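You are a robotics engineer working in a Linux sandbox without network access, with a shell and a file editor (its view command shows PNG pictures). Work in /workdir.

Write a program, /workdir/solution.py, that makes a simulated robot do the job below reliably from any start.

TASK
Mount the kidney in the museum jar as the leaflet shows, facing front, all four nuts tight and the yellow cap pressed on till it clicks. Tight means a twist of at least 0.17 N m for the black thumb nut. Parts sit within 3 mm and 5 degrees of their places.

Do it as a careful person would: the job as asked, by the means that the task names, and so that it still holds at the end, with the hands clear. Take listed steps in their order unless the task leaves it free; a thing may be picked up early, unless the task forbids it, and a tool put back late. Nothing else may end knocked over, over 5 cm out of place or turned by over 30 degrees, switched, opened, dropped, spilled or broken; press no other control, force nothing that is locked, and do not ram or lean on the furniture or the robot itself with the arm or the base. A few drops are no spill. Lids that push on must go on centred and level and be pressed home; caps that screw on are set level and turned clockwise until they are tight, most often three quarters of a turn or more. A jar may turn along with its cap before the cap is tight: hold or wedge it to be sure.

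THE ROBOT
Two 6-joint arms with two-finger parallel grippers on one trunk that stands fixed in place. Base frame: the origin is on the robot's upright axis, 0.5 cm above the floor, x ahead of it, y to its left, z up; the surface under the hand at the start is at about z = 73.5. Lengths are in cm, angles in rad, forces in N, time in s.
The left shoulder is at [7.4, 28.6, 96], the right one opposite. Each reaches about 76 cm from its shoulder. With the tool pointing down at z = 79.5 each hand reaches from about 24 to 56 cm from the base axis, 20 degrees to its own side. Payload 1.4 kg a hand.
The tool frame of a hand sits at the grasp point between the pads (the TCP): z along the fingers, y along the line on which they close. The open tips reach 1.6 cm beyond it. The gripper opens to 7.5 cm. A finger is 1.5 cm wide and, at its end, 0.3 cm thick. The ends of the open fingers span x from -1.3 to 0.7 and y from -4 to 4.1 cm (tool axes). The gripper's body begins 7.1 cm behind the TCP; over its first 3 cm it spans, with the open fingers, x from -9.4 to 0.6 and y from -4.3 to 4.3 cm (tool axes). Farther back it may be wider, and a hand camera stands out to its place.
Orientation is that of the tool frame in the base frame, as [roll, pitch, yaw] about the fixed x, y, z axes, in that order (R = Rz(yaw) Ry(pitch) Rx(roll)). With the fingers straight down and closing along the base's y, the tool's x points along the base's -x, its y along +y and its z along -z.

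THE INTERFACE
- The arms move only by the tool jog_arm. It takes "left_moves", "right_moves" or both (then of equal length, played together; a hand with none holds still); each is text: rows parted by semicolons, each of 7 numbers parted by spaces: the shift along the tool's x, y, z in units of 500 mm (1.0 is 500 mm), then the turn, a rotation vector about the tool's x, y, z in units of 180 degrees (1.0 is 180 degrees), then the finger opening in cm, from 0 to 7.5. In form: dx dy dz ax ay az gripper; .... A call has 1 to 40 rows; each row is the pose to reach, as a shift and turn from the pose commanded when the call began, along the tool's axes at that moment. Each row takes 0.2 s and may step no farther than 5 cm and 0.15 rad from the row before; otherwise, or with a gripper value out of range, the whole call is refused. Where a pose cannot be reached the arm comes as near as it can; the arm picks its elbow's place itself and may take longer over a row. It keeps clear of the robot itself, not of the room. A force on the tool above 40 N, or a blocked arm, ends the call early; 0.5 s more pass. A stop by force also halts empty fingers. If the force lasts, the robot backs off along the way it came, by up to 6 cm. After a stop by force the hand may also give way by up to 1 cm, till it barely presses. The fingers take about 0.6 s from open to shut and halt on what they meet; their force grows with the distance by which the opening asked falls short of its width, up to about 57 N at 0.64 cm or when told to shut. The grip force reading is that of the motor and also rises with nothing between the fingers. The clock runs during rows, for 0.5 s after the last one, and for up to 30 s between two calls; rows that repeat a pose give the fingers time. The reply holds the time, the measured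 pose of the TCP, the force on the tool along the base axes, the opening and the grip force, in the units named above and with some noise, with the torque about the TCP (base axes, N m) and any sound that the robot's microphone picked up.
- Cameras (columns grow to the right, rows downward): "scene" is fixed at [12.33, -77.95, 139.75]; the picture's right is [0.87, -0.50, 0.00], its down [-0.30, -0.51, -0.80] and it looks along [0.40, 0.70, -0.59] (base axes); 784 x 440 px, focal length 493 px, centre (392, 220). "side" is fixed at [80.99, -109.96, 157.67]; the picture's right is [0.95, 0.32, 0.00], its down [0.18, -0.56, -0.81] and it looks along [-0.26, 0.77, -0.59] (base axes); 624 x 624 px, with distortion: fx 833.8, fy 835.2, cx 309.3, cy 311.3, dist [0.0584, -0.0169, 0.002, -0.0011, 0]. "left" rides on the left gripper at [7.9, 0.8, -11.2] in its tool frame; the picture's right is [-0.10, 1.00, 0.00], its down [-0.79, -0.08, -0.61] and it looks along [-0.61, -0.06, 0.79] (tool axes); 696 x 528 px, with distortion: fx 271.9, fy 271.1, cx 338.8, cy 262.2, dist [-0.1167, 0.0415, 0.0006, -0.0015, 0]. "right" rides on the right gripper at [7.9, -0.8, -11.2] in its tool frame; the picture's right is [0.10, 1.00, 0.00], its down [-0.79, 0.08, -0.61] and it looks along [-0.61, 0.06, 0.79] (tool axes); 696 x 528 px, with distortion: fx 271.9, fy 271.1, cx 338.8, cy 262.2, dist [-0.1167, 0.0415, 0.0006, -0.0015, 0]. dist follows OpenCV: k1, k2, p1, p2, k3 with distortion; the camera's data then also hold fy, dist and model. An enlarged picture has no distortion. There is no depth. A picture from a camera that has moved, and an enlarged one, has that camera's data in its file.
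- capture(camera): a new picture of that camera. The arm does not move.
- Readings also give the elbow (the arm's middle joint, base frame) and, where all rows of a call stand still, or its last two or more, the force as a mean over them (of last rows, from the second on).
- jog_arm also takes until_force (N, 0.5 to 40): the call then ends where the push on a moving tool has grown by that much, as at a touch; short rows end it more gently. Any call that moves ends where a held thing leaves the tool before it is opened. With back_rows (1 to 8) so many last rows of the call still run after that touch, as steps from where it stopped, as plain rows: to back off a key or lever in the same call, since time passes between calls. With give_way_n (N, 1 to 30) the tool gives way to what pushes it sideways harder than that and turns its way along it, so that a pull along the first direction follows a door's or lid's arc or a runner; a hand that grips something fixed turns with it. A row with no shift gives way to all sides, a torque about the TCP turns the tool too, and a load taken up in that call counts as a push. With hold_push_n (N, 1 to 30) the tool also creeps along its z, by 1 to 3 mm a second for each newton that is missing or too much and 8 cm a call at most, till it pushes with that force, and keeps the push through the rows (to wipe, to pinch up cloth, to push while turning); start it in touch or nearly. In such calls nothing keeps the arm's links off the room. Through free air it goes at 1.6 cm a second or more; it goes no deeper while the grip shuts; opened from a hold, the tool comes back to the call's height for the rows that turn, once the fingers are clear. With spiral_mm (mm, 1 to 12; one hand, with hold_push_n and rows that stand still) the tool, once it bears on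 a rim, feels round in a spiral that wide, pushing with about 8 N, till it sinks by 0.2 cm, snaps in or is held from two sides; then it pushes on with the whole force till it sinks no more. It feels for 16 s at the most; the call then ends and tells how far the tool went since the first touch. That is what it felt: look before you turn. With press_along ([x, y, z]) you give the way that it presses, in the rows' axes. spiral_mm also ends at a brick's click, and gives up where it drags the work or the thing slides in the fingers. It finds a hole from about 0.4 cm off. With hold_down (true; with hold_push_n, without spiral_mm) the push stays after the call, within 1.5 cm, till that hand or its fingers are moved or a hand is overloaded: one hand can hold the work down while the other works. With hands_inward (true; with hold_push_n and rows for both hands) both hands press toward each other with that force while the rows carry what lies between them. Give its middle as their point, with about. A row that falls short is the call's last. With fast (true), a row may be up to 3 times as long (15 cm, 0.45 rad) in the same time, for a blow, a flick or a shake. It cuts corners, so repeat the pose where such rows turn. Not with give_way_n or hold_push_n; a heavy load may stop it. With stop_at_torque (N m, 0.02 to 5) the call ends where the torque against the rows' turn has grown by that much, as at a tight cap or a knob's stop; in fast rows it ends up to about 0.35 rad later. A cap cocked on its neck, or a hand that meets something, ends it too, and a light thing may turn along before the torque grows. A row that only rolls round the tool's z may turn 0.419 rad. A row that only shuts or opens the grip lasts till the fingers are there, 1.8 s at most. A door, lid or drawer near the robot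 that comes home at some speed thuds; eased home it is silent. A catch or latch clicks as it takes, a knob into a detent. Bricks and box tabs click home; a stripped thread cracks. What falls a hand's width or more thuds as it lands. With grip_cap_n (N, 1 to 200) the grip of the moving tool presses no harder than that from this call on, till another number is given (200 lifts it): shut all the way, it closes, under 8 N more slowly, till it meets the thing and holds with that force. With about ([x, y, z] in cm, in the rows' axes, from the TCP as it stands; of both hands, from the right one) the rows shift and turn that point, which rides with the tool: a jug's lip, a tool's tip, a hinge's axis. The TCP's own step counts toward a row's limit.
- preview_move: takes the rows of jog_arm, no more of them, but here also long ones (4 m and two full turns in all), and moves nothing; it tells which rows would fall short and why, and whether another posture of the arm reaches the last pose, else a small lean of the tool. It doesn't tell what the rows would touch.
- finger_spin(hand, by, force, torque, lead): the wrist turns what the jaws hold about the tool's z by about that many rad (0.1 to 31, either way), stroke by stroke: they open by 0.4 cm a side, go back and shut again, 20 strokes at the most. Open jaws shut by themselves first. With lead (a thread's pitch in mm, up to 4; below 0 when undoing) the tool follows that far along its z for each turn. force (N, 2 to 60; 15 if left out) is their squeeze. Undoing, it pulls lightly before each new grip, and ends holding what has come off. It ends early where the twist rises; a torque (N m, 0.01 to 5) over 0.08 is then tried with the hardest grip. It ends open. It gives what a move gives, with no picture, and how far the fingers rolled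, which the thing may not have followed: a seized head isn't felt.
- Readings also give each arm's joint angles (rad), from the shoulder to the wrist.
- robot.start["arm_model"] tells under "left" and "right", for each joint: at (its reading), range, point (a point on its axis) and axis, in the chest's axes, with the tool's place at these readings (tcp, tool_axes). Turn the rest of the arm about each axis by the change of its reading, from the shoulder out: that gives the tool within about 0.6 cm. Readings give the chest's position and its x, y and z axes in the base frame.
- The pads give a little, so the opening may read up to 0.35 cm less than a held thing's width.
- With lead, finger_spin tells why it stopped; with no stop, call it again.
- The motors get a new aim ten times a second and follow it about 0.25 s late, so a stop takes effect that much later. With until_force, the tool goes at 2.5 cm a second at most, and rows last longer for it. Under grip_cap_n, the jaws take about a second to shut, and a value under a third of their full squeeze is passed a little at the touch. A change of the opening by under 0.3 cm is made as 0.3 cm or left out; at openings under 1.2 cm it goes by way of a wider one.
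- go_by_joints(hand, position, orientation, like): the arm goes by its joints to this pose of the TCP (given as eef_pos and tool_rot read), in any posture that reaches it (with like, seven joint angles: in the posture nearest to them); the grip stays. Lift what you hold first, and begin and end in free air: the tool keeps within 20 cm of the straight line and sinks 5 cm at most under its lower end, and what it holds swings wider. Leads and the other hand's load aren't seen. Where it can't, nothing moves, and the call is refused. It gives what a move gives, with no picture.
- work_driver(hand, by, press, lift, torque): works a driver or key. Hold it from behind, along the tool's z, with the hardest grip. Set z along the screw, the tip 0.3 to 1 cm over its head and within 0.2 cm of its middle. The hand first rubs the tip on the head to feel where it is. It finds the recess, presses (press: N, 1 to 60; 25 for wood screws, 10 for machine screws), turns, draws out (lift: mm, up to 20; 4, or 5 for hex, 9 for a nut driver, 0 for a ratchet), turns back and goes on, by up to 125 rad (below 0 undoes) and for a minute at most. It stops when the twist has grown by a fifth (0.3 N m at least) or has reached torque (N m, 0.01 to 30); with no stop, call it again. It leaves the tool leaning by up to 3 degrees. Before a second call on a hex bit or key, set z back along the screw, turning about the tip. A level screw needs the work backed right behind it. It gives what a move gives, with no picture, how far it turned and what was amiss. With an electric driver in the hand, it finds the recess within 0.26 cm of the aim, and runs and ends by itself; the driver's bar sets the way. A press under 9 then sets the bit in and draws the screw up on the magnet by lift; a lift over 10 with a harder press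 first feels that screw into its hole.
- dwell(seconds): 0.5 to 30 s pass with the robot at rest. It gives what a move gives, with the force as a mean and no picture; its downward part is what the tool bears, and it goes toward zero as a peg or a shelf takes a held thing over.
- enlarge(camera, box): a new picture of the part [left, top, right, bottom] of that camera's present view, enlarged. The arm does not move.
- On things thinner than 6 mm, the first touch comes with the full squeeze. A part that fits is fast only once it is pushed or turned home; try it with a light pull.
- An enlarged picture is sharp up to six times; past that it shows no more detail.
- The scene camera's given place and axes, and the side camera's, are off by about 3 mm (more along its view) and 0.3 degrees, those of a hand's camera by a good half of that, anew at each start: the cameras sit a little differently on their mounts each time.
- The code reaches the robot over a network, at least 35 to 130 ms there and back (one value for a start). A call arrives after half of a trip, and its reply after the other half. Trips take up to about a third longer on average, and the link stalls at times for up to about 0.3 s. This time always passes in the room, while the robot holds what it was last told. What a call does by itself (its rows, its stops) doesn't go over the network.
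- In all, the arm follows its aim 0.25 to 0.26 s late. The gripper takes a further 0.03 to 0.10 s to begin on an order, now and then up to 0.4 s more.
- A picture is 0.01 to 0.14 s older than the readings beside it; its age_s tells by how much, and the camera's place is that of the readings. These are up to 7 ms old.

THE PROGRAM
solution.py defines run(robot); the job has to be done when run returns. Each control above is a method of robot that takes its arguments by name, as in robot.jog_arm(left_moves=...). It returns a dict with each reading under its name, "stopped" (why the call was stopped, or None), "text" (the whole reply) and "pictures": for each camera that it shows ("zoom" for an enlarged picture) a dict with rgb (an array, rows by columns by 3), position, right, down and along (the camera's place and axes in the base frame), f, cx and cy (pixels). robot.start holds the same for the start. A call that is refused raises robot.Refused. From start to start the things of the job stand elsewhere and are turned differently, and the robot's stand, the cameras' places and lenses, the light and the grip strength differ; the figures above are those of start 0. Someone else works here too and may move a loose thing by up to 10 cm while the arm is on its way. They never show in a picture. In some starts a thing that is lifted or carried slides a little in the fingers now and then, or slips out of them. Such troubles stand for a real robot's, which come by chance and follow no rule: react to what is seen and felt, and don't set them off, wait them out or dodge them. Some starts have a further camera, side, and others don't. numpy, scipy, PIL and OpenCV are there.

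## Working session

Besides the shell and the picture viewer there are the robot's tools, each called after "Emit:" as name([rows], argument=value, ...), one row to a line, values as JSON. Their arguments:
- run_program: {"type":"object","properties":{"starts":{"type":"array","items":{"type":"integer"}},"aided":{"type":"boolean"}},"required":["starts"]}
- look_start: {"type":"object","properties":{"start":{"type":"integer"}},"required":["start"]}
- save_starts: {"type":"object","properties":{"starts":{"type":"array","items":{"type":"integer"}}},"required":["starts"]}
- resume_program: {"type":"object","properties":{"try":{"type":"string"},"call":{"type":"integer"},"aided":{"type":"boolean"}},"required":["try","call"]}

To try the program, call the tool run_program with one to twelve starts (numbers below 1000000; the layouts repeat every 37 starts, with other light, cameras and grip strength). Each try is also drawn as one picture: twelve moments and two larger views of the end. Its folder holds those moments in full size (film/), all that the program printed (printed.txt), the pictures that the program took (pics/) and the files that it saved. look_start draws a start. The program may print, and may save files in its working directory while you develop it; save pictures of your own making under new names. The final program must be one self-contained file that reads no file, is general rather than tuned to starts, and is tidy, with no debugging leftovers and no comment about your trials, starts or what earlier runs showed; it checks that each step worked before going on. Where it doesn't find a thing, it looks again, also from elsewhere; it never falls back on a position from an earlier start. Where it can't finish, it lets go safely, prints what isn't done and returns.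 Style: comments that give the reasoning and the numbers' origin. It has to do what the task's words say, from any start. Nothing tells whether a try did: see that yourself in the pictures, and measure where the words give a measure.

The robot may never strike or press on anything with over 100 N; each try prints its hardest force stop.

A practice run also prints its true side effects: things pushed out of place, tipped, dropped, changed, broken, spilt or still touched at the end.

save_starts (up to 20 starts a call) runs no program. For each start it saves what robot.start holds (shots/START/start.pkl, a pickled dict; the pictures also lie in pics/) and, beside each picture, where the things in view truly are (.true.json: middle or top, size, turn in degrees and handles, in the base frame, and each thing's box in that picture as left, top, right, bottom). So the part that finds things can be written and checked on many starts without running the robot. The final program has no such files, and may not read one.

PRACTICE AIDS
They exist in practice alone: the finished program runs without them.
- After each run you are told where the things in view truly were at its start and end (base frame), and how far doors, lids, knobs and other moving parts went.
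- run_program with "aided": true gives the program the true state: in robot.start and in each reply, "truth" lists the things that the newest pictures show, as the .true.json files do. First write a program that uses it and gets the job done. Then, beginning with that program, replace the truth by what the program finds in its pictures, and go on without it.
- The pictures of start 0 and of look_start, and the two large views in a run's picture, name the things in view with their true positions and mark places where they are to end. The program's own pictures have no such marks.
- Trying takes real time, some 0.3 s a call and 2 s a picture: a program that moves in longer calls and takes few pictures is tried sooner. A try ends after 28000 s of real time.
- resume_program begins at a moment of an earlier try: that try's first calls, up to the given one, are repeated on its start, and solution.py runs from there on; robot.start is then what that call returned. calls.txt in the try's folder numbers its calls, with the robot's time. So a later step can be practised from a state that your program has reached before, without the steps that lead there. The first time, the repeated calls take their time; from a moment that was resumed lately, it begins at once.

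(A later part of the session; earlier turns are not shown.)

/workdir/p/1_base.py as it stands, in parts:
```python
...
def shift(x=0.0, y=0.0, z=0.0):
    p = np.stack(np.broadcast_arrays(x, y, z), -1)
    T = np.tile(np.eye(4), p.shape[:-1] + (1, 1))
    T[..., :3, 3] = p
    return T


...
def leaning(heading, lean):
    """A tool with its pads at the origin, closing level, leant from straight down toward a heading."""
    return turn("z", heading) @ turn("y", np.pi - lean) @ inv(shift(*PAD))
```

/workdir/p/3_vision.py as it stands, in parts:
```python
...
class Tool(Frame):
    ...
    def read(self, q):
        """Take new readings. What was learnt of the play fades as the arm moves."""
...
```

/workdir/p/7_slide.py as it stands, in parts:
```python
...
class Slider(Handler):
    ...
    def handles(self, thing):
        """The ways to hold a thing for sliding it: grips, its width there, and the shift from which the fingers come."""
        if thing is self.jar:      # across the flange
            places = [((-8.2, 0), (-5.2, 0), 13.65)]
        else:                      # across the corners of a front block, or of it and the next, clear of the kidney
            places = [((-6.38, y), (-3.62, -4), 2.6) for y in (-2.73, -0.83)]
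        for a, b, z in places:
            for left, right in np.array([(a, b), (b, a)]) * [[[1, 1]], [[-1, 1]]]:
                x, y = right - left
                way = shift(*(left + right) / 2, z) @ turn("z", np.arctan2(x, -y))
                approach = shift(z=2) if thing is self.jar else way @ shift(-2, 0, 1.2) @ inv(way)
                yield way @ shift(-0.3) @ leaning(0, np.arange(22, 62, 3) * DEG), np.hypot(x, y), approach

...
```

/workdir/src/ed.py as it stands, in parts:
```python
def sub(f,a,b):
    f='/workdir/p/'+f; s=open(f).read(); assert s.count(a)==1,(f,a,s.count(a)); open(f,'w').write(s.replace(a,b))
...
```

```bash
cd /workdir && cat p/8_job.py
```

```text
# ---------------------------------------------------------------------------
# The job.
# ---------------------------------------------------------------------------

class Job(Slider):
    NUT_GRIP = 1.1         # the pads' height on a nut: the fingertips then clear the lid by 3 mm
    NUT_OPENING = 3.6
    # A nut is tight from 0.17 N m. Friction and noise add up to 0.1 to the reading; the jar turns along at 0.6.
    TIGHT = 0.3

    def __init__(self, robot):
        super().__init__(robot)
        self.snapped = False

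    # -- How each part is held and where it goes ------------------------------

    def sheet_fitting(self, sheet):
        """By the top edge, where the hand keeps clear of the kidney and of the jar's studs. There is no
        room to open the fingers inside the jar, so the sheet slides the last bit down its groove alone."""
        x, heading, lean = grid((-3.5, -1.5, 1.5, 3.5), (0, np.pi), np.arange(30, 88, 3) * DEG).T
        grips, hand = shift(x, 0, SHEET_HEIGHT - 0.45) @ leaning(heading, lean), hand_balls(1.1)
        seat, free = shift(0, REAR_GROOVE if sheet is self.plate else FRONT_GROOVE, JAR_FLOOR), 2.0
        room = np.minimum(box_distance(apply(shift(z=free) @ seat @ grips, hand[:, :3]), self.jar.shape.boxes),
                          box_distance(apply(grips, hand[:, :3]), sheet.shape.boxes)) - hand[:, 3]
        return Fitting([sheet], grips[room.min(1) > 0.1], 0.45, 50, seat[None], grid(both(5.1), [0], [0]),
                       FLANGE_TOP - JAR_FLOOR, free)

    def gasket_fitting(self):
        """Across the middle of a long side."""
        y, heading, lean = grid(both(4.05), [0, np.pi], np.arange(15, 56, 2.5) * DEG).T
        return Fitting([self.gasket], shift(0, y, 0.4) @ leaning(heading, lean), 2.5, 15,
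                       shift(z=FLANGE_TOP) @ turn("z", [0, np.pi]), np.c_[STUDS, np.zeros(4)], STUD_TOP - FLANGE_TOP, 0.3)

    def lid_fitting(self):
        """By the neck."""
        z = FLANGE_TOP + GASKET_THICKNESS
        return Fitting([self.lid], round_grips(2.0), 2.0, 45,
                       shift(z=z) @ turn("z", [0, np.pi]), np.c_[STUDS, np.zeros(4)], STUD_TOP - z, 0)

    def nut_fitting(self, stud):
        loose = [nut for nut in self.nuts if nut.placed and nut.parent is not self.jar]
        return Fitting(loose, round_grips(1.0), NUT_WIDTH, 30, shift(*stud, LID_TOP) @ ANY_TURN, np.zeros((1, 3)),
                       STUD_TOP - LID_TOP, THREAD_START, THREAD_START)

    def cap_fitting(self):
        seat = shift(*self.lid.value[:2, 3], LID_TOP - LID_THICKNESS + NECK_TOP - CAP_DEPTH)
        return Fitting([self.cap], round_grips(1.0), 2.7, 15, seat @ ANY_TURN, np.zeros((1, 3)),
                       CAP_DEPTH, 0.3, CAP_SNAP)

    # -- Making the work reachable ---------------------------------------------

    def nearer_arm(self, thing):
        return min(self.arms, key=lambda arm: norm((arm.shoulder.pose - thing.pose)[:3, 3]))

    def jar_ease(self, fittings):
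        """A function that gives, for poses of the jar, the least ease in fitting any of these parts."""
        tasks = []
        for fitting in fittings:
            ease, arm, thing, _ = self.best_grip(fitting)
            if ease < self.EASY:
                arm = self.nearer_arm(thing)
            if ease > self.EASY or thing.parent is not self.holder:
                taking = self.ease_of_taking(arm, thing, fitting)
                fitting = replace(fitting, grips=fitting.grips[taking > min(taking.max() - 0.4, self.EASY)])
            tasks.append((arm, fitting))
        return lambda poses: np.min([self.ease_at_jar(arm, fitting, poses).max(-1) for arm, fitting in tasks], 0)

    def turn_jar_for_sheets(self):
        ease_at = self.jar_ease(map(self.sheet_fitting, self.family(self.holder)[1:]))
        if ease_at(self.jar.pose) < self.EASY:
            self.bring_in_reach(self.jar, ease_at, 0, 40)

    def turn_jar_for_closing(self):
        """With the lid on, the jar can't be held by its flange any more: this is how it will end."""
        ease_at = self.jar_ease([self.gasket_fitting(), self.lid_fitting()])
        if ease_at(self.jar.pose) < self.EASY or self.far(self.jar, self.jar.pose) > 0.8:
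            self.bring_in_reach(self.jar, ease_at, 0, 20)

    def turn_holder(self):
        """Turn the holder so that the nearer arm can take its sheets with grips that also do at the jar."""
        arm, tools = self.nearer_arm(self.holder), []
        for sheet in self.family(self.holder)[1:]:
            fitting = self.sheet_fitting(sheet)
            at_jar = self.ease_at_jar(arm, fitting, self.jar.pose)
            grips = fitting.grips[at_jar > min(at_jar.max() - 0.3, self.EASY)]
            tools.append(shift(z=[[0], [self.RISE]]) @ sheet.value @ grips)

        def ease_at(poses):
            return np.min([arm.solve(poses[..., None, None, :, :] @ t)[1].min(-2).max(-1) for t in tools], 0)
        self.bring_in_reach(self.holder, ease_at, 8, 84)

    # -- The steps. Each can be begun anew after a mishap. -----------------------

    def find_fingers(self):
        for arm in self.arms:
            arm.find_fingers()

    def find_all(self):
        """Find what stands on the table. Where someone else has moved a thing, that is its place from now on."""
        before = {thing: thing.pose for thing in self.homes if thing is not self.sliding}
        things = [self.gasket, self.holder, self.jar, self.lid, self.cap, *self.nuts]
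        self.survey([thing for thing in things if thing.parent is self.table or not thing.placed])
        for thing in self.holder, self.jar:
            if thing not in self.homes or thing in before and norm((thing.pose - before[thing])[:2, 3]) > 2.5:
                self.homes[thing] = thing.pose
        self.sliding = None

    def fit(self, fitting):
        """Bring a part to its seat, unless one is there already, and check that it sits."""
        def sitting():
            seat = fitting.seats[0][:3, 3]
            return [t for t in self.family(self.jar) if t.name == name and norm((t.value[:3, 3] - seat)[:2]) < 1]

        name = (fitting.things + self.nuts)[0].name
        if not sitting():
            arm = next((arm for arm in self.arms if arm.held), None) or self.fetch(fitting)
            self.place(arm, fitting)
        for thing in sitting():
            step = min((gap(seat, thing.value) for seat in fitting.seats), key=lambda step: abs(step[5]))
            if norm(step[:2]) < 0.25 and step[2] < fitting.rest + 0.15 and norm(step[3:5]) < 4 * DEG:
                return thing
        raise Trouble(f"the {name} doesn't sit right")

    def fit_sheet(self, sheet):
        if not sheet.known:
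            raise Trouble(f"the {sheet.name} has fallen, and can't be taken up lying flat")
        fitting = self.sheet_fitting(sheet)
        if sheet.parent is self.holder and self.best_grip(fitting)[0] < self.EASY:
            self.turn_jar_for_sheets()
            if self.best_grip(fitting)[0] < self.EASY:
                self.turn_holder()
        self.fit(fitting)

    def round_nut(self, nut, headings, lean):
        return shift(*nut.pose[:3, 3] + [0, 0, self.NUT_GRIP]) @ leaning(headings, lean)

    def plan_stroke(self, nut):
        """The wrists can't point straight down at the jar's top. A hand turns a nut by swinging round it,
        leaning; this finds the arm, lean and clockwise headings of the longest such stroke."""
        headings = np.arange(168, -169, -8) * DEG
        raised = shift(z=LID_TOP + THREAD_START - nut.value[2, 3])
        options = []
        for arm in self.arms:
            for lean in np.arange(20, 57, 4) * DEG:
                ease = self.comfort(arm, raised @ self.round_nut(nut, headings, lean), self.NUT_OPENING, [nut], THREAD_START)
                runs = np.split(headings, np.flatnonzero(np.r_[True, ease[1:] < 0.5]))
                options.append((arm, lean, max(runs, key=len)[1:]))
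        arm, lean, headings = max(options, key=lambda option: len(option[2]) - 4 * abs(option[1] - 35 * DEG))
        if len(headings) < 4:
            raise Trouble("neither hand can turn the nut")
        return arm, lean, headings

    def gap_under(self, nut, arm):
        """By sight, how far a nut still is from the lid."""
        around = apply(nut.pose, grid(both(3), both(3), (-1.5, 2)))
        self.confirm(nut, [arm.camera], self.family(self.jar), around)
        log('gap %.3f' % (nut.value[2, 3] - LID_TOP))
        return nut.value[2, 3] - LID_TOP

    def run_down(self, nut, arm, lean, headings):
        """Turn a nut down to the lid with a grip so light that the fingers slip when it gets there."""
        force, idle = 14, 0
        per_stroke = PITCH * np.ptp(headings) / (2 * np.pi)
        left = self.gap_under(nut, arm)
        while left > 0.012:
            count = int(np.clip(left / per_stroke, 1, 6))
            nut.value = shift(z=-min(left, count * per_stroke) / 2) @ nut.value
            nut.loosen([0.01, 0.01, count * per_stroke / 2, 0.01, 0.01, 0])
            for _ in range(count):
                poses = self.round_nut(nut, headings, lean)
                postures = arm.solve(poses)[0]
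                arm.settle(poses[0], within=0.15, tries=3)
                self.pinch(arm, nut, NUT_WIDTH, force)
                arm.follow(postures, 7)
                arm.fingers(self.NUT_OPENING)
                arm.follow(postures[::-1], 7)
            before, left = left, self.gap_under(nut, arm)
            if before - left < 0.4 * count * per_stroke:
                if left < 0.04:
                    return
                force, idle = force + 8, idle + 1
                if idle == 4:
                    raise Trouble("the nut doesn't go down its thread")

    def tighten(self, nut, arm, lean, headings):
        """With the hardest grip, turn on in small steps till the twist is there twice in a row. It shows
        in the torque reading and, at 9 N m a rad, in how far the soft wrist stays behind its command."""
        for _ in range(int(2 * np.pi / np.ptp(headings)) + 1):
            poses = self.round_nut(nut, headings, lean)
            postures, twists = arm.solve(poses)[0], [0]
            arm.settle(poses[0], within=0.12)
            self.pinch(arm, nut, NUT_WIDTH, 200)
            while len(twists) < len(postures) and min(twists[-2:]) < self.TIGHT:
                arm.play([postures[len(twists)] + arm.trim] * 4)
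                twists.append(min(arm.torque[2], 9 * (jacobian(arm.q) @ (arm.q - postures[len(twists)]))[5]))
                log('twist %.2f' % twists[-1], arm.torque[2], arm.width)
            arm.fingers(self.NUT_OPENING)
            self.jar.loosen(on_table(0.1, 0.02))
            if min(twists[-2:]) >= self.TIGHT:
                break
            arm.follow(postures[len(twists) - 1::-1])
            before = self.jar.pose
            self.gap_under(nut, arm)
            if abs(gap(before, self.jar.pose)[5]) > 5 * DEG:
                raise Trouble("the jar turns along with the nut")
        else:
            raise Trouble("the nut doesn't get tight")
        nut.loosen([0, 0, 0.02, 0, 0, 0])
        if self.gap_under(nut, arm) > 0.06:
            raise Trouble("the nut jams above the lid")

    def fit_nut(self, stud):
        nut = self.fit(self.nut_fitting(stud))
        arm, lean, headings = self.plan_stroke(nut)
        log('stroke', arm.side, lean / DEG, headings[[0, -1]] / DEG)
        poses = self.round_nut(nut, headings, lean)
        arm.fingers(self.NUT_OPENING)
        self.travel(arm, shift(z=2) @ poses[len(poses) // 2], poses)
        self.gap_under(nut, arm)
        poses = self.round_nut(nut, headings[len(headings) // 2::-1], lean)
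        arm.settle(shift(z=1.3) @ poses[0], within=0.15)
        arm.glide(poses[0])
        arm.follow(arm.solve(poses)[0])
        self.run_down(nut, arm, lean, headings)
        self.tighten(nut, arm, lean, headings)
        self.withdraw(arm)

    def press(self, T, most):
        """With the fingertips together, press down at the origin of T, harder and harder till something
        snaps or the force is at its most. Tells whether it snapped."""
        poses = shift(*T[:3, 3]) @ round_grips(PAD_HEIGHT - 0.15)
        options = []
        for arm in self.arms:
            q = arm.solve(poses)[0]
            told = q + [arm.wind_up(posture, [0, 0, -most]) for posture in q]
            ease = np.minimum(self.comfort(arm, shift(z=1.5) @ poses, 0.0, spare=0.5), arm.solve(arm.pose_at(told))[1])
            merit = merit_of(poses, ease)
            options.append((merit.max(), arm, inv(self.jar.pose) @ poses[merit.argmax()]))
        merit, arm, tool = max(options, key=lambda option: option[0])
        if merit == -np.inf:
            raise Trouble("neither hand can press there")
        arm.fingers(0, 20)
        self.travel(arm, shift(z=1.5) @ self.jar.pose @ tool)
        self.confirm(self.jar, self.eyes(arm), self.family(self.jar))
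        arm.settle(shift(z=0.4) @ self.jar.pose @ tool, within=0.1)
        self.heard, force = "", 0
        while force < most and not re.search("snap|click", self.heard):
            force += 2
            arm.kick(self.jar.pose @ tool, [0, 0, -force])
            log('press', force, gap(self.jar.pose @ tool, arm.pose)[:3], arm.force)
            if norm((self.jar.pose @ tool - arm.pose)[:2, 3]) > 0.8:
                break
        arm.glide(shift(z=0.3) @ self.jar.pose @ tool)
        self.withdraw(arm)
        return arm, bool(re.search("snap|click", self.heard))

    def fit_cap(self):
        fitting = self.cap_fitting()
        self.fit(fitting)
        # Push fits take up to about 25 N.
        arm, snapped = self.press(self.cap.pose @ shift(z=CAP_HEIGHT), 32)
        self.snapped |= snapped
        self.cap.loosen([0.03, 0.03, 0.1, 0.02, 0.02, 0])
        self.inspect(arm, self.cap, fitting.seats[0], fitting)
        if self.offset(self.cap, fitting.seats[0])[2] > CAP_SNAP * (0.8 if self.snapped else 0.3):
            raise Trouble("the cap hasn't clicked home")

    def finish(self):
        for arm in self.arms:
            self.park(arm)

    def steps(self):
        yield "finding the fingertips", self.find_fingers
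        yield "finding the parts", self.find_all
        yield "the blue plate in the rear groove", lambda: self.fit_sheet(self.plate)
        yield "the kidney mount in the front groove", lambda: self.fit_sheet(self.mount)
        yield "putting the holder back", lambda: self.put_back(self.holder)
        yield "turning the jar for its lid", self.turn_jar_for_closing
        yield "the gasket on the jar", lambda: self.fit(self.gasket_fitting())
        yield "the lid on the gasket", lambda: self.fit(self.lid_fitting())
        for number, stud in enumerate(STUDS, 1):
            yield f"nut {number} on and tight", lambda stud=stud: self.fit_nut(stud)
        yield "the cap pressed on", self.fit_cap
        yield "clearing the hands", self.finish

    # -- Mishaps -----------------------------------------------------------------

    def trace(self, thing, arm):
        """Look whether a part that has slipped out lies on its seat or back where it came from."""
        last = thing.pose
        thing.placed = False
        for parent, T in self.landings:
            if norm((parent.pose @ T - last)[:2, 3]) < 2:
                saved = self.belief.save()
                thing.put(parent, T, on_table(0.6, 0 if thing.round else 0.06) if parent is self.table else self.slip(thing))
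                if found(self.look(self.eyes(arm), self.family(thing if parent is self.table else parent))[thing]):
                    return
                self.belief.restore(saved)

    def recover(self):
        """Get the hands out from among the things, and find out anew where everything is."""
        self.on_reply(self.robot.dwell(seconds=1.5))
        for arm in self.arms:
            thing = arm.held
            if thing and arm.width < 0.08:
                arm.held = None
                arm.fingers(4.5)
                self.trace(thing, arm)
            elif thing:
                thing.loosen(2 * self.slip(thing))
            elif arm.opening < arm.width - 0.1:
                arm.fingers(min(arm.width + 1.2, 7.5))
            if self.room(arm, arm.q, ignoring=[self.other(arm)]) < 2:
                self.withdraw(arm)
        self.find_all()

    def attempt(self, step):
        """Do a step, beginning it anew after a mishap. Tells whether it got done."""
        for tries in range(5):
            try:
                if tries:
                    self.recover()
                step()
                return True
            except (Trouble, self.robot.Refused) as trouble:
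                print(f"Mishap: {trouble}")
        return False

    def set_down(self, arm):
        """Put a held part back where it came from, and let go."""
        if arm.held:
            parent, T = self.landings[0]
            tool = parent.pose @ T @ inv(arm.held.value)
            self.travel(arm, shift(z=self.RISE) @ tool)
            arm.settle(shift(z=self.RISE) @ tool)
            arm.glide(tool, 0.7)
            arm.held.put(parent, T, self.slip(arm.held))
            arm.held = None
        arm.fingers(min(arm.width + 1.2, 7.5))
        self.withdraw(arm)

    def give_up(self):
        for action in self.set_down, self.park:
            for arm in self.arms:
                try:
                    action(arm)
                except (Trouble, self.robot.Refused) as trouble:
                    print(f"Mishap: {trouble}")


def run(robot):
    job = Job(robot)
    steps = list(job.steps())
    for done, (_, step) in enumerate(steps):
        if not job.attempt(step):
            job.give_up()
            print("Not done: " + "; ".join(name for name, _ in steps[done:]))
            return
    print("The kidney is mounted and the jar is closed.")
```

```bash
cd /workdir && cat p/9_dev.py; for f in t1.py t2.py mk L m pl src/ed.py; do echo "--- $f"; cat $f; done; ls src
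```

```text
# ===== development harness (not part of the final program) =====
import time, pickle, sys, traceback, json
np.set_printoptions(precision=2, suppress=True, linewidth=200)
DEV = dict(calls=0, pics=0, t0=time.time(), n=0, bench=None, truth={}, clock=0, save=True)
LOGF = open('log.txt', 'a')


def log(*a):
    print('[%d %.0fs]' % (DEV['calls'], time.time() - DEV['t0']), *a, file=LOGF, flush=True)


def short(T):
    e = Rotation.from_matrix(T[:3, :3]).as_euler('xyz') / DEG
    return '(%.2f %.2f %.2f | %.1f %.1f %.1f)' % (*T[:3, 3], *e)


class Spy:
    def __init__(s, robot, start=None):
        s.r = robot; s.start = start or robot.start; s.Refused = getattr(robot, 'Refused', None)

    def __getattr__(s, name):
        f = getattr(s.r, name)

        def g(**kw):
            DEV['calls'] += 1
            r = f(**kw)
            DEV['clock'] = r.get('clock', DEV['clock'])
            if 'left_width' in r: DEV['last'] = r
            if name in ('enlarge', 'capture'): DEV['pics'] += 1
            if r.get('truth'): DEV['truth'] = r['truth']
            extra = [l for l in r['text'].split('\n') if l and not l.startswith(('clock', 'left_', 'right_', 'chest', 'left joints allow', 'right joints allow'))]
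            if r['stopped'] or (extra and name not in ('enlarge', 'capture')): log('  <', name, r['stopped'], extra)
            return r
        return g


_observe = Belief.observe


def observe(self, views, things):
    before = {t: t.value for t in things}; t0 = time.time()
    if isinstance(things[0], Tool):
        fits = _observe(self, views, things); log('fingers', np.array(fits[things[0]]), views[0].camera.value[:3, 3]); return fits
    if DEV['save']:
        pickle.dump((state(DEV['bench']), [pack(v) for v in views], [self.frames.index(t) for t in things]), open('s%03d.pkl' % (DEV['n'] + 1), 'wb'))
    fits = _observe(self, views, things)
    t1 = time.time() - t0; DEV['n'] += 1; per = []
    for v in views:
        im = v.rgb[:, :, ::-1].copy(); s = []
        for t in things:
            o = Outline(v, t)
            if len(o.points) >= 12:
                o.search(10); m = o.matches(); s.append('%.2f' % (m @ o.weight / o.weight.sum()))
                for p, k in zip(o.pixels, m): cv2.circle(im, tuple(int(x * 8) for x in p), 7, (0, 255, 0) if k > .4 else (255, 0, 255), -1, cv2.LINE_AA, 3)
            else: s.append('-')
        per.append(v.camera.name[0] + ':' + '/'.join(s))
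        if DEV['save']: cv2.imwrite('o%03d_%s.jpg' % (DEV['n'], v.camera.name[0]), im, [cv2.IMWRITE_JPEG_QUALITY, 88])
    log('o%03d' % DEV['n'], '%.1fs' % t1, ' '.join(per), '; '.join('%s %s d%.2f' % (t.name[:6], short(t.value), norm(gap(before[t], t.value)[:3])) for t in things))
    return fits


Belief.observe = observe
_trouble = Trouble.__init__


def trouble_init(s, *a):
    Exception.__init__(s, *a); log('TROUBLE', *a)


Trouble.__init__ = trouble_init


def pack(v):
    return dict(cam=v.camera.name, f=v.f, cx=v.centre[0] + .5, cy=v.centre[1] + .5, jpg=cv2.imencode('.jpg', v.rgb[:, :, ::-1], [cv2.IMWRITE_JPEG_QUALITY, 96, cv2.IMWRITE_JPEG_SAMPLING_FACTOR, cv2.IMWRITE_JPEG_SAMPLING_FACTOR_444])[1])


_bench = Bench.__init__


def bench_init(s, robot):
    _bench(s, robot if isinstance(robot, Spy) else Spy(robot)); DEV['bench'] = s; DEV['last'] = robot.start


Bench.__init__ = bench_init
_guesses = guesses


def guesses(views, kind, table, centre):
    DEV['g'] = DEV.get('g', 0) + 1; t0 = time.time()
    if DEV['save']: pickle.dump((state(DEV['bench']), [pack(v) for v in views], kind), open('g%02d_%s.pkl' % (DEV['g'], kind), 'wb'))
    r = _guesses(views, kind, table, centre)
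    log('guess %.1fs' % (time.time() - t0), kind, ' '.join('%s(%.0f %.0f)' % (c.name[0], *p[:2]) for c, p, y in r[:7]))
    return r


def checkpoint(b, name):
    pickle.dump(state(b), open('cp_%s.pkl' % name, 'wb')); log('CHECKPOINT', name)


def state(b):
    F = b.belief.frames; ix = lambda f: None if f is None else F.index(f)
    st = dict(calls=DEV['calls'], n=DEV['n'], cov=b.belief.covariance, frames=[(f.value, ix(f.parent), f.placed) for f in F],
              arms=[(a.told, a.trim, a.opening, ix(a.held), a.tool.slack) for a in b.arms],
              start={k: ({c: {**p, 'rgb': np.zeros(p['rgb'].shape[:2] + (0,))} for c, p in v.items()} if k == 'pictures' else v) for k, v in b.robot.start.items()},
              last={k: v for k, v in DEV['last'].items() if k != 'pictures'},
              homes={ix(t): T for t, T in getattr(b, 'homes', {}).items()})
    return st


def revive(robot, st):
    if isinstance(st, str): st = pickle.load(open(st, 'rb'))
    b = [c for c in (globals().get("Job"), globals().get("Handler"), Bench) if c][0](Spy(robot, st['start'])); F = b.belief.frames
    b.on_reply(st['last']); DEV['last'] = st['last']
    b.belief.covariance = st['cov']
    for f, (v, p, k) in zip(F, st['frames']): f.value, f.parent, f.placed = v, None if p is None else F[p], k
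    for a, (told, trim, o, h, q) in zip(b.arms, st['arms']): a.told, a.trim, a.opening, a.held, a.tool.slack = told, trim, o, None if h is None else F[h], q if np.ndim(q) == 0 else 0
    b.homes = {F[i]: T for i, T in st['homes'].items()}
    DEV['calls'], DEV['n'] = st['calls'], st['n']
    return b



_attempt = Job.attempt


def attempt(s, step):
    DEV['step'] = DEV.get('step', -1) + 1
    log('===== STEP', DEV['step'], list(s.steps())[DEV['step']][0], 'clock', DEV['clock'])
    if DEV['step'] > 1: checkpoint(s, '%02d' % DEV['step'])
    return _attempt(s, step)


Job.attempt = attempt


def part(robot, first, last, cp=None):
    b = revive(robot, cp) if cp else Job(robot); DEV['step'] = first - 1
    for name, step in list(b.steps())[first:last + 1]:
        if not b.attempt(step): print('FAILED', name); break
    return b

--- t1.py
def run(robot):
    Job.recover=lambda s: sys.exit('stop')
    try: part(robot,0,7)
    except SystemExit: pass
--- t2.py
def run(robot):
    b=revive(robot,'/workdir/runs/028_start0/cp_02.pkl')
    _k=Arm.kick
    def kick(s,T,force=(0,0,0)):
        r=_k(s,T,force); log('kick',(apply(inv(b.holder.pose)@s.pose,[PAD])-apply(inv(b.holder.pose)@T,[PAD]))[0],r*1e3,s.trim*1e3,s.solve(T)[1]); return r
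    Arm.kick=kick
    _p=Job.pinch
    def pinch(s,arm,thing,w,f):
        st=s.belief.save(); thing.loosen(on_table(.3,.03)); s.look(s.eyes(arm),s.family(thing),apply(arm.pose,grid(both(3),both(3),both(3)))); s.belief.restore(st)
        try: _p(s,arm,thing,w,f)
        finally: thing.loosen(on_table(.3,.03)); s.look(s.eyes(arm),s.family(thing),apply(arm.pose,grid(both(3),both(3),both(3))))
    Job.pinch=pinch
    try: b.turn_holder()
    except Trouble: pass
--- mk
#!/bin/bash
cat /workdir/p/[1-9]*.py $1 > /workdir/solution.py
--- L
#!/bin/bash
# usage: L run.start from-pattern [exclude-regex] [width]
d=$(ls -d /workdir/runs/${1/./*_start}); sed -n "/$2/,\$p" $d/log.txt | grep -Ev "CHECKPOINT|${3:-xxxxx}" | sed 's/  */ /g' | cut -c1-${4:-170}
--- m
#!/usr/bin/env python3
import sys,glob,cv2,numpy as np
# usage: m run cols width pattern...
run=glob.glob('/workdir/runs/'+sys.argv[1].replace('.','*_start')if'.'in sys.argv[1] else '/workdir/runs/%s_*'%sys.argv[1])[0]
cols,w=int(sys.argv[2]),int(sys.argv[3]); fs=[f for p in sys.argv[4:] for f in sorted(glob.glob(run+'/'+p+'*')) if f.endswith(('jpg','png'))]
h=int(w*524/696); o=[]
for f in fs:
    im=cv2.imread(f)
    if f.endswith(('_l.jpg','_r.jpg')): im=im[::-1,::-1]
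    s=min(w/im.shape[1],h/im.shape[0]); im=cv2.resize(im,None,fx=s,fy=s,interpolation=cv2.INTER_AREA)[:h,:w]
    c=np.zeros((h,w,3),np.uint8); c[:im.shape[0],:im.shape[1]]=im; cv2.putText(c,f.split('/')[-1][:-4],(4,16),0,0.5,(0,255,255),1); o.append(c)
while len(o)%cols: o.append(o[0]*0)
cv2.imwrite('/workdir/v/m.jpg',np.vstack([np.hstack(o[i:i+cols]) for i in range(0,len(o),cols)]),[cv2.IMWRITE_JPEG_QUALITY,90])
--- pl
#!/bin/bash
export OMP_NUM_THREADS=1; cd /workdir; (timeout 560 python3 src/plan.py $(seq 0 18) > /tmp/a.txt 2>&1 & timeout 560 python3 src/plan.py $(seq 19 36) > /tmp/b.txt 2>&1; wait); cat /tmp/a.txt /tmp/b.txt | sed 's/(0.0 *-\?0)//g'
--- src/ed.py

def sub(f,a,b):
    f='/workdir/p/'+f; s=open(f).read(); assert s.count(a)==1,(f,a,s.count(a)); open(f,'w').write(s.replace(a,b))
def between(f,a,b,new):
    f='/workdir/p/'+f; s=open(f).read(); i=s.index(a); j=s.index(b,i) if b else len(s); open(f,'w').write(s[:i]+new+s[j:])
arm1.py
d.py
dev.py
e1.py
e10.py
e2.py
e3.py
e4.py
e5.py
e6.py
e7.py
e8.py
e9.py
ed.py
feas.py
fing.py
geo1.py
geo2.py
kin0.py
lay.py
plan.py
vis0.py
```

```bash
cd /workdir && cat runs/029_start0/log.txt | sed 's/  */ /g' | cut -c1-200 | tail -50; cat src/plan.py
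```

```text
[43 17s] plan holder -24.99084067693225 1.8145390880222203 (array([-2., 0., 52.]), 'left', '(-5.45 -4.35 3.22 | 180.0 49.0 -114.7)')
[46 20s] kick [ 0.04 -0.13 0.06] [-0.1 3.14 -0.87 -7.87 -1.08 2.56] [0. 0. 0. 0. 0. 0.] 2.4461404945614618
[48 22s] o010 0.3s l:0.80/-/0.72 holder (69.98 10.39 0.00 | 0.0 -0.0 -117.5) d0.36; blue p (-0.03 3.62 0.78 | 0.1 0.0 -0.1) d0.00; kidney (0.00 -2.38 0.78 | 1.7 0.0 -0.0) d0.00
[50 23s] kick [-0.17 -0.2 -0.27] [ -3.94 2.69 -15.46 10.26 0.83 -0.7 ] [ 0. 0.47 -0.13 -3.49 -0.16 0.38] 1.595589981672859
[51 24s] kick [-0.2 -0.1 -0.08] [-3.78 0.86 -5.13 4.04 0.58 1.2 ] [ 0. 0.87 -11.65 2.15 -0.04 0.28] 1.5955912949802737
[52 24s] kick [-0.17 0. 0.06] [-2.86 -0.19 1.21 0.94 2.45 -3.92] [ 0. 1. -13.86 2.76 0.05 0.46] 1.5955920362328868
[53 25s] kick [-0.11 -0.04 0.01] [-1.81 -1.24 3.27 -3.61 0.72 -3.66] [ 0. 0.97 -13.68 2.9 0.42 -0.13] 1.5955925399419613
[54 25s] kick [-0.18 0.12 0.44] [-2.09 5.95 1.89 0.02 0.53 -3.77] [ 0. 0.79 -13.14 2.36 0.53 -0.68] 1.5955932899038459
[55 25s] kick [-0.19 0.2 0.37] [ -0.74 -4.97 23.31 -13.54 -1.3 -2.78] [ 0. 1.68 -12.85 2.36 0.6 -1.24] 1.595595231852272
[56 26s] kick [ 0.13 -0.04 -0.21] [ 1.38 4.29 -18.79 17.09 0.7 3.42] [ 0. 0.94 5.73 -6.22 0.41 -1.66] 1.5955980255403546
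[57 26s] kick [0.09 0.02 0. ] [ -1.6 -7.26 17.45 -15.89 0.49 -0.72] [ 0. 1.58 -8.78 5.56 0.51 -1.15] 1.595599647672607
[59 28s] o011 0.4s l:0.83/-/0.65 holder (69.99 10.39 0.00 | 0.0 -0.0 -117.5) d0.01; blue p (-0.03 3.62 0.78 | 0.1 0.0 -0.1) d0.00; kidney (0.00 -2.37 0.78 | 1.7 0.0 -0.0) d0.00
[61 31s] kick [ 0.1 -0.29 -0.55] [ 0.15 0.8 -17.62 4.3 -1.6 1.7 ] [ 0. 0.07 4.52 -5.14 0.59 -1.25] 0.38039167366704874
[62 31s] kick [ 0.09 -0.24 -0.18] [ -0.37 0.22 -1.53 -11.19 -1.44 -1.33] [ 0. 0.19 -8.93 -4.49 0.35 -1. ] 0.3803957539475675
[63 32s] kick [ 0.1 -0.22 -0.38] [ 0.42 -0.03 -10.73 0.69 0.11 -0.4 ] [ 0. 0.22 -9.16 -10.97 0.13 -1.2 ] 0.3803983735108716
[64 33s] kick [ 0.1 -0.19 -0.17] [ -1.16 7.58 -18.47 3.23 -1.3 -0.1 ] [ 0. 0.22 -16.42 -10.86 0.15 -1.26] 0.38039992165592196
[68 39s] o012 3.6s l:0.67/-/0.70 r:0.74/0.86/0.59 s:0.82/0.86/0.75 holder (70.03 10.32 0.00 | 0.0 -0.0 -117.7) d0.08; blue p (-0.03 3.61 0.78 | 0.1 0.0 -0.0) d0.01; kidney (0.00 -2.38 0.78 | 1.7 0.0 -
[69 43s] TROUBLE the fingers shut to 0.00 cm on the holder
[73 49s] o013 4.3s l:-0.02/-0.01/0.10 r:0.73/0.90/0.57 s:0.85/0.87/0.62 holder (70.43 9.48 0.00 | 0.0 -0.0 -118.5) d1.01; blue p (-0.04 3.59 0.78 | 0.1 0.0 -0.2) d0.04; kidney (-0.01 -2.38 0.78 | 1.8 
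exec(open('/workdir/src/d.py').read())
if len(sys.argv)>3: LOGF=open('/dev/null','w')
rng=np.random.default_rng(0)
def fake(self,thing,step,arm,grip,w,ap):
    thing.value=slid(thing.value,step+rng.normal(size=3)*[.25,.25,.02]); out.append('%s%s%.0f'%(thing.name[0]+arm.side[0],'+-'[int(grip[0,3]<0)]*(1+int(w>4)),np.arccos(-grip[2,2])/DEG))
Slider.slide=fake
def off(b,t): s=gap(b.homes[t],t.pose); return '(%.1f %3.0f)'%(norm(s[:2]),s[5]/DEG)
def fit(b,f):
    e,a,t,g=b.best_grip(f)
    if e<=.1: out.append('FAIL')
    else:
        f1=replace(f,grips=g[None]); out.append('%s%.0f:%.1f/%.1f'%(a.side[0],np.arccos(-g[2,2])/DEG,b.ease_of_taking(a,t,f1)[0],b.ease_at_jar(a,f1,b.jar.pose)[0]))
    t.put(b.jar,shift(z=f.rest)@f.seats[0],np.zeros(6)); return t
for k in map(int,sys.argv[1:]):
    b=ideal(k); b.homes={t:t.pose for t in (b.jar,b.holder)}; out=['%2d'%k]; t0=time.time()
    b.fit=lambda f: fit(b,f)
    out.append('H'); b.fit_sheet(b.plate); b.fit_sheet(b.mount); out.append(off(b,b.holder))
    try: b.put_back(b.holder)
    except Trouble: out.append('FAIL')
    out.append(off(b,b.holder)); out.append('J'+off(b,b.jar)); b.turn_jar_for_closing(); out.append(off(b,b.jar)); fit(b,b.gasket_fitting()); fit(b,b.lid_fitting()); out.append('|')
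    if os.environ.get('Q'): print(' '.join(out),'%.0fs'%(time.time()-t0),flush=True); continue
    for s in STUDS:
        n=fit(b,b.nut_fitting(s)); out[-1]=out[-1].split(':')[0]
        try: a,l,h=b.plan_stroke(n); out[-1]+='%s%.0f'%(a.side[0].upper(),np.ptp(h)/DEG)
        except Trouble: out.append('FAIL')
        n.value=shift(z=-.48)@n.value
    fit(b,b.cap_fitting())
    print(' '.join(out),'%.0fs'%(time.time()-t0),flush=True)
```

View /workdir/start0/pics/000_scene.png

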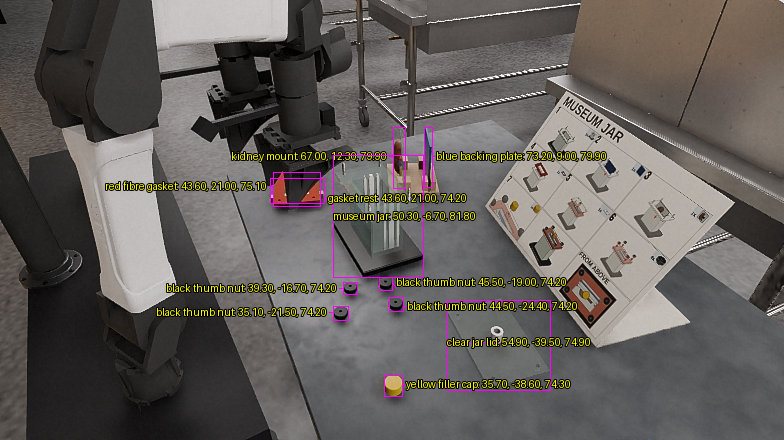

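```bash
cd /workdir && python3 - <<'E'
exec(open('src/ed.py').read())
sub('7_slide.py',"yield way @ shift(-0.3) @ leaning(","yield way @ leaning(")
E
cat src/d.py | head -40; Q=1 ./pl
```

```text
import sys,json,glob,pickle,time
for f in sorted(glob.glob('/workdir/p/[1-8]*.py')): exec(compile(open(f).read(),f,'exec'))
np.set_printoptions(precision=2,suppress=True,linewidth=220)
LAY=pickle.load(open('/workdir/v/lay.pkl','rb'))
def camT(c):
    U,_,V=np.linalg.svd(np.array([c['right'],c['down'],c['along']]).T); T=shift(*c['position']); T[:3,:3]=U@V; return T
def montage(ims,f='a.jpg',cols=3,w=660,bgr=False,labels=None):
    h=int(w*524/696); o=[]
    for i,im in enumerate(ims):
        s=min(w/im.shape[1],h/im.shape[0]); im=cv2.resize(im if bgr else im[:,:,::-1],None,fx=s,fy=s,interpolation=cv2.INTER_AREA)[:h,:w]
        c=np.zeros((h,w,3),np.uint8); c[:im.shape[0],:im.shape[1]]=im; cv2.putText(c,str(labels[i] if labels else i),(4,16),0,0.55,(0,255,0),1); o.append(c)
    while len(o)%cols: o.append(o[0]*0)
    cv2.imwrite('/workdir/v/'+f,np.vstack([np.hstack(o[i:i+cols]) for i in range(0,len(o),cols)]),[cv2.IMWRITE_JPEG_QUALITY,90])

import os; os.makedirs('/tmp/w',exist_ok=True); os.chdir('/tmp/w')
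exec(compile(open('/workdir/p/9_dev.py').read(),'9_dev','exec')); LOGF=sys.stdout; DEV['save']=False
def rundir(r): return glob.glob('/workdir/runs/'+(r.replace('.','*_start') if '.' in r else r+'_*'))[0]
def load(r,f):
    x=pickle.load(open(glob.glob(rundir(r)+'/'+f+'*.pkl')[0],'rb'))
    if isinstance(x,dict): return revive(None,x)
    b=revive(None,x[0]); cams={'scene':b.scene,'left':b.left.camera,'right':b.right.camera}
    views=[View({**p,'rgb':cv2.imdecode(p['jpg'],1)[:,:,::-1]},cams[p['cam']]) for p in x[1]]
    return b,views,(x[2] if isinstance(x[2],str) else [b.belief.frames[i] for i in x[2]])
_st=pickle.load(open('/workdir/shots/0/start.pkl','rb'))
def ideal(k):
    b=Job(Spy(None,_st)); o=LAY[k]; b.table.value=shift(z=o['z'])
    for t,T in [(b.jar,o['jar']),(b.holder,o['holder']),(b.gasket,o['gasket']),(b.lid,o['lid']),(b.cap,o['cap'])]+list(zip(b.nuts,o['nuts'])): b.lay(t,T[:3,3],yaw_of(T))
    b.rest.put(b.table,shift(z=-REST_HEIGHT)@b.gasket.value,np.zeros(6))
    for a in b.arms: a.tool.readings=a.told=b.parking(a); a.shoulder.shape=arm_shape(a.q)
    return b
 0 H hl-49 l81:2.8/2.7 l69:5.8/3.3 (2.0  53) hl-49 (0.1   0) J  r38:1.7/6.8 r24:9.3/3.1 | 1s
 1 H l66:5.0/3.8 l60:6.1/3.9   J  r38:1.7/1.7 r40:3.1/3.5 | 0s
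 2 H hl--55 l75:2.4/3.1 l69:3.4/3.1 (0.4  11) (0.4  11) J  r35:1.7/1.9 r36:3.5/3.1 | 1s
 3 H hl--55 l72:3.2/4.0 l45:3.6/3.6 (0.4  32) hl-46 (0.6  -1) J  l15:1.8/2.0 r36:3.8/3.2 | 2s
 4 H hl--49 l75:2.9/4.8 l39:4.0/3.3 (0.2  28) hl-40 (0.3  -0) J  l15:1.8/2.6 r44:9.6/3.4 | 2s
 5 H l51:7.6/3.6 l45:8.9/3.6   J  l33:1.7/2.5 FAIL | 0s
 6 H hl--49 l75:1.1/1.1 l75:5.1/2.6 (0.4  32) hl-43 (0.2  -1) J  l30:1.7/1.7 r52:5.0/3.6 | 1s
 7 H hl--49 l75:3.1/3.6 l57:6.0/3.3 (0.3  12) (0.3  12) J  l20:1.8/2.2 r32:6.1/3.2 | 2s
 8 H hl++52 hl--49 l84:3.0/2.9 l81:5.7/2.9 (3.9  68) hl-49 hl+46 (0.5   2) J  l55:1.3/1.9 r48:4.9/3.5 | 1s
 9 H hl--55 l84:2.6/1.9 l81:2.9/2.0 (0.4  48) hl-43 (0.4   2) J  l52:1.7/1.5 r56:0.7/0.3 | 1s
10 H l87:0.9/1.4 l72:3.1/3.2   J  l28:1.7/2.1 r36:12.7/3.4 | 1s
11 H r75:2.2/3.0 l66:3.8/3.2   J  r15:1.8/3.0 r20:10.2/3.2 | 1s
12 H l87:1.2/1.3 l78:2.2/2.0   J  r30:1.7/6.1 r24:10.8/3.1 | 1s
13 H l57:4.1/3.4 l51:7.3/3.5   J  l25:1.8/1.9 r32:4.6/3.3 | 0s
14 H jl-55 hl--49 l81:3.0/3.2 l72:4.1/3.1 (2.0  37) hl-43 (0.3   0) J(0.6  16) (0.6  16) l45:1.7/1.7 r44:7.6/3.3 | 1s
15 H jl-58 hl--49 l84:4.3/3.0 l81:5.8/3.0 (0.3  26) hl-46 (0.1  -0) J(0.3  15) (0.3  15) l52:1.0/1.3 r40:12.8/3.1 | 1s
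16 H hl--55 l75:3.0/3.4 l66:4.6/3.3 (0.5  13) (0.5  13) J  l25:1.8/2.1 r32:9.8/3.0 | 2s
17 H hl--52 l72:3.0/4.1 l51:6.3/3.0 (2.6  37) hl-43 (0.3   2) J  l23:1.8/2.0 r40:3.9/3.5 | 2s
18 H l84:2.5/1.2 l84:2.5/1.1   J  r20:1.8/3.0 r28:10.2/3.1 | 1s
19 H hl-49 l72:3.0/3.0 l63:4.9/3.0 (2.0  49) hl-43 (0.1   0) J  l18:1.8/2.0 r36:10.0/3.2 | 2s
20 H hl--55 l81:1.7/2.0 l72:4.1/3.2 (0.4  35) hl-43 (0.4   0) J  l33:1.7/1.8 r36:3.9/3.9 | 1s
21 H hl--55 l72:3.0/3.0 l66:3.9/3.6 (0.6  31) hl-34 (0.2  -0) J  r35:1.7/1.8 r36:7.5/3.5 | 2s
22 H hl--55 l81:2.3/2.6 l78:2.7/2.8 (0.3   8) (0.3   8) J  r35:1.7/1.8 r40:3.5/5.0 | 1s
23 H hl--52 l84:3.5/2.9 l78:4.5/3.0 (0.4  12) (0.4  12) J  r25:1.8/3.9 r52:0.5/4.8 | 1s
24 H hl--49 l87:2.3/1.7 l84:2.8/2.3 (0.2  35) hl-43 (0.3   0) J  r43:1.7/1.9 r40:3.1/4.5 | 1s
25 H hl--49 l66:3.2/4.7 l42:5.8/3.1 (0.3   8) (0.3   8) J  l15:1.8/3.4 r52:4.7/3.9 | 2s
26 H hl--55 l57:3.0/3.3 l51:5.7/3.1 (0.1  28) hl-25 (0.2   1) J  l15:1.8/3.3 l40:3.9/4.8 | 2s
27 H jl-52 hl--52 l84:2.9/3.3 l69:4.7/3.4 (0.4  24) hl-43 (0.4   2) J(0.5  18) (0.5  18) l43:1.7/1.7 r52:1.7/1.6 | 1s
28 H hl-49 l81:1.3/1.6 l75:4.1/2.2 (0.6  48) hl-46 (0.3   1) J  l43:1.7/2.1 r32:11.5/3.0 | 1s
29 H r72:2.1/4.6 r69:3.0/5.1   J  l33:1.7/2.2 r24:10.4/3.0 | 1s
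30 H hl--52 l81:2.4/2.5 l78:2.7/2.6 (0.3  28) hl-40 (0.3  -1) J  r28:1.7/4.1 r28:3.1/3.7 | 1s
31 H jl-61 hl--49 l78:2.9/2.8 l75:3.3/3.8 (0.1  20) hl-40 (0.5   1) J(0.3  14) (0.3  14) r45:1.7/3.9 r32:3.3/4.1 | 1s
32 H r78:1.3/2.6 r72:3.6/3.3   J  l20:1.8/2.3 r36:9.1/3.3 | 0s
33 H r69:3.2/3.8 r60:2.9/5.4   J  r18:1.8/3.8 r20:7.9/3.2 | 1s
34 H hl-49 l75:2.6/2.7 l69:3.8/3.1 (2.6  57) hl-46 (0.3   2) J  l20:1.8/2.1 r40:11.3/3.2 | 1s
35 H hl--49 l75:1.4/1.3 l75:4.7/2.8 (0.4  13) (0.4  13) J  l33:1.7/1.8 r52:5.3/2.6 | 1s
36 H hl-49 l81:3.0/1.4 l75:4.8/2.6 (1.5  48) hl-46 (0.2  -1) J  l35:1.7/1.9 r40:11.6/3.1 | 1s
```

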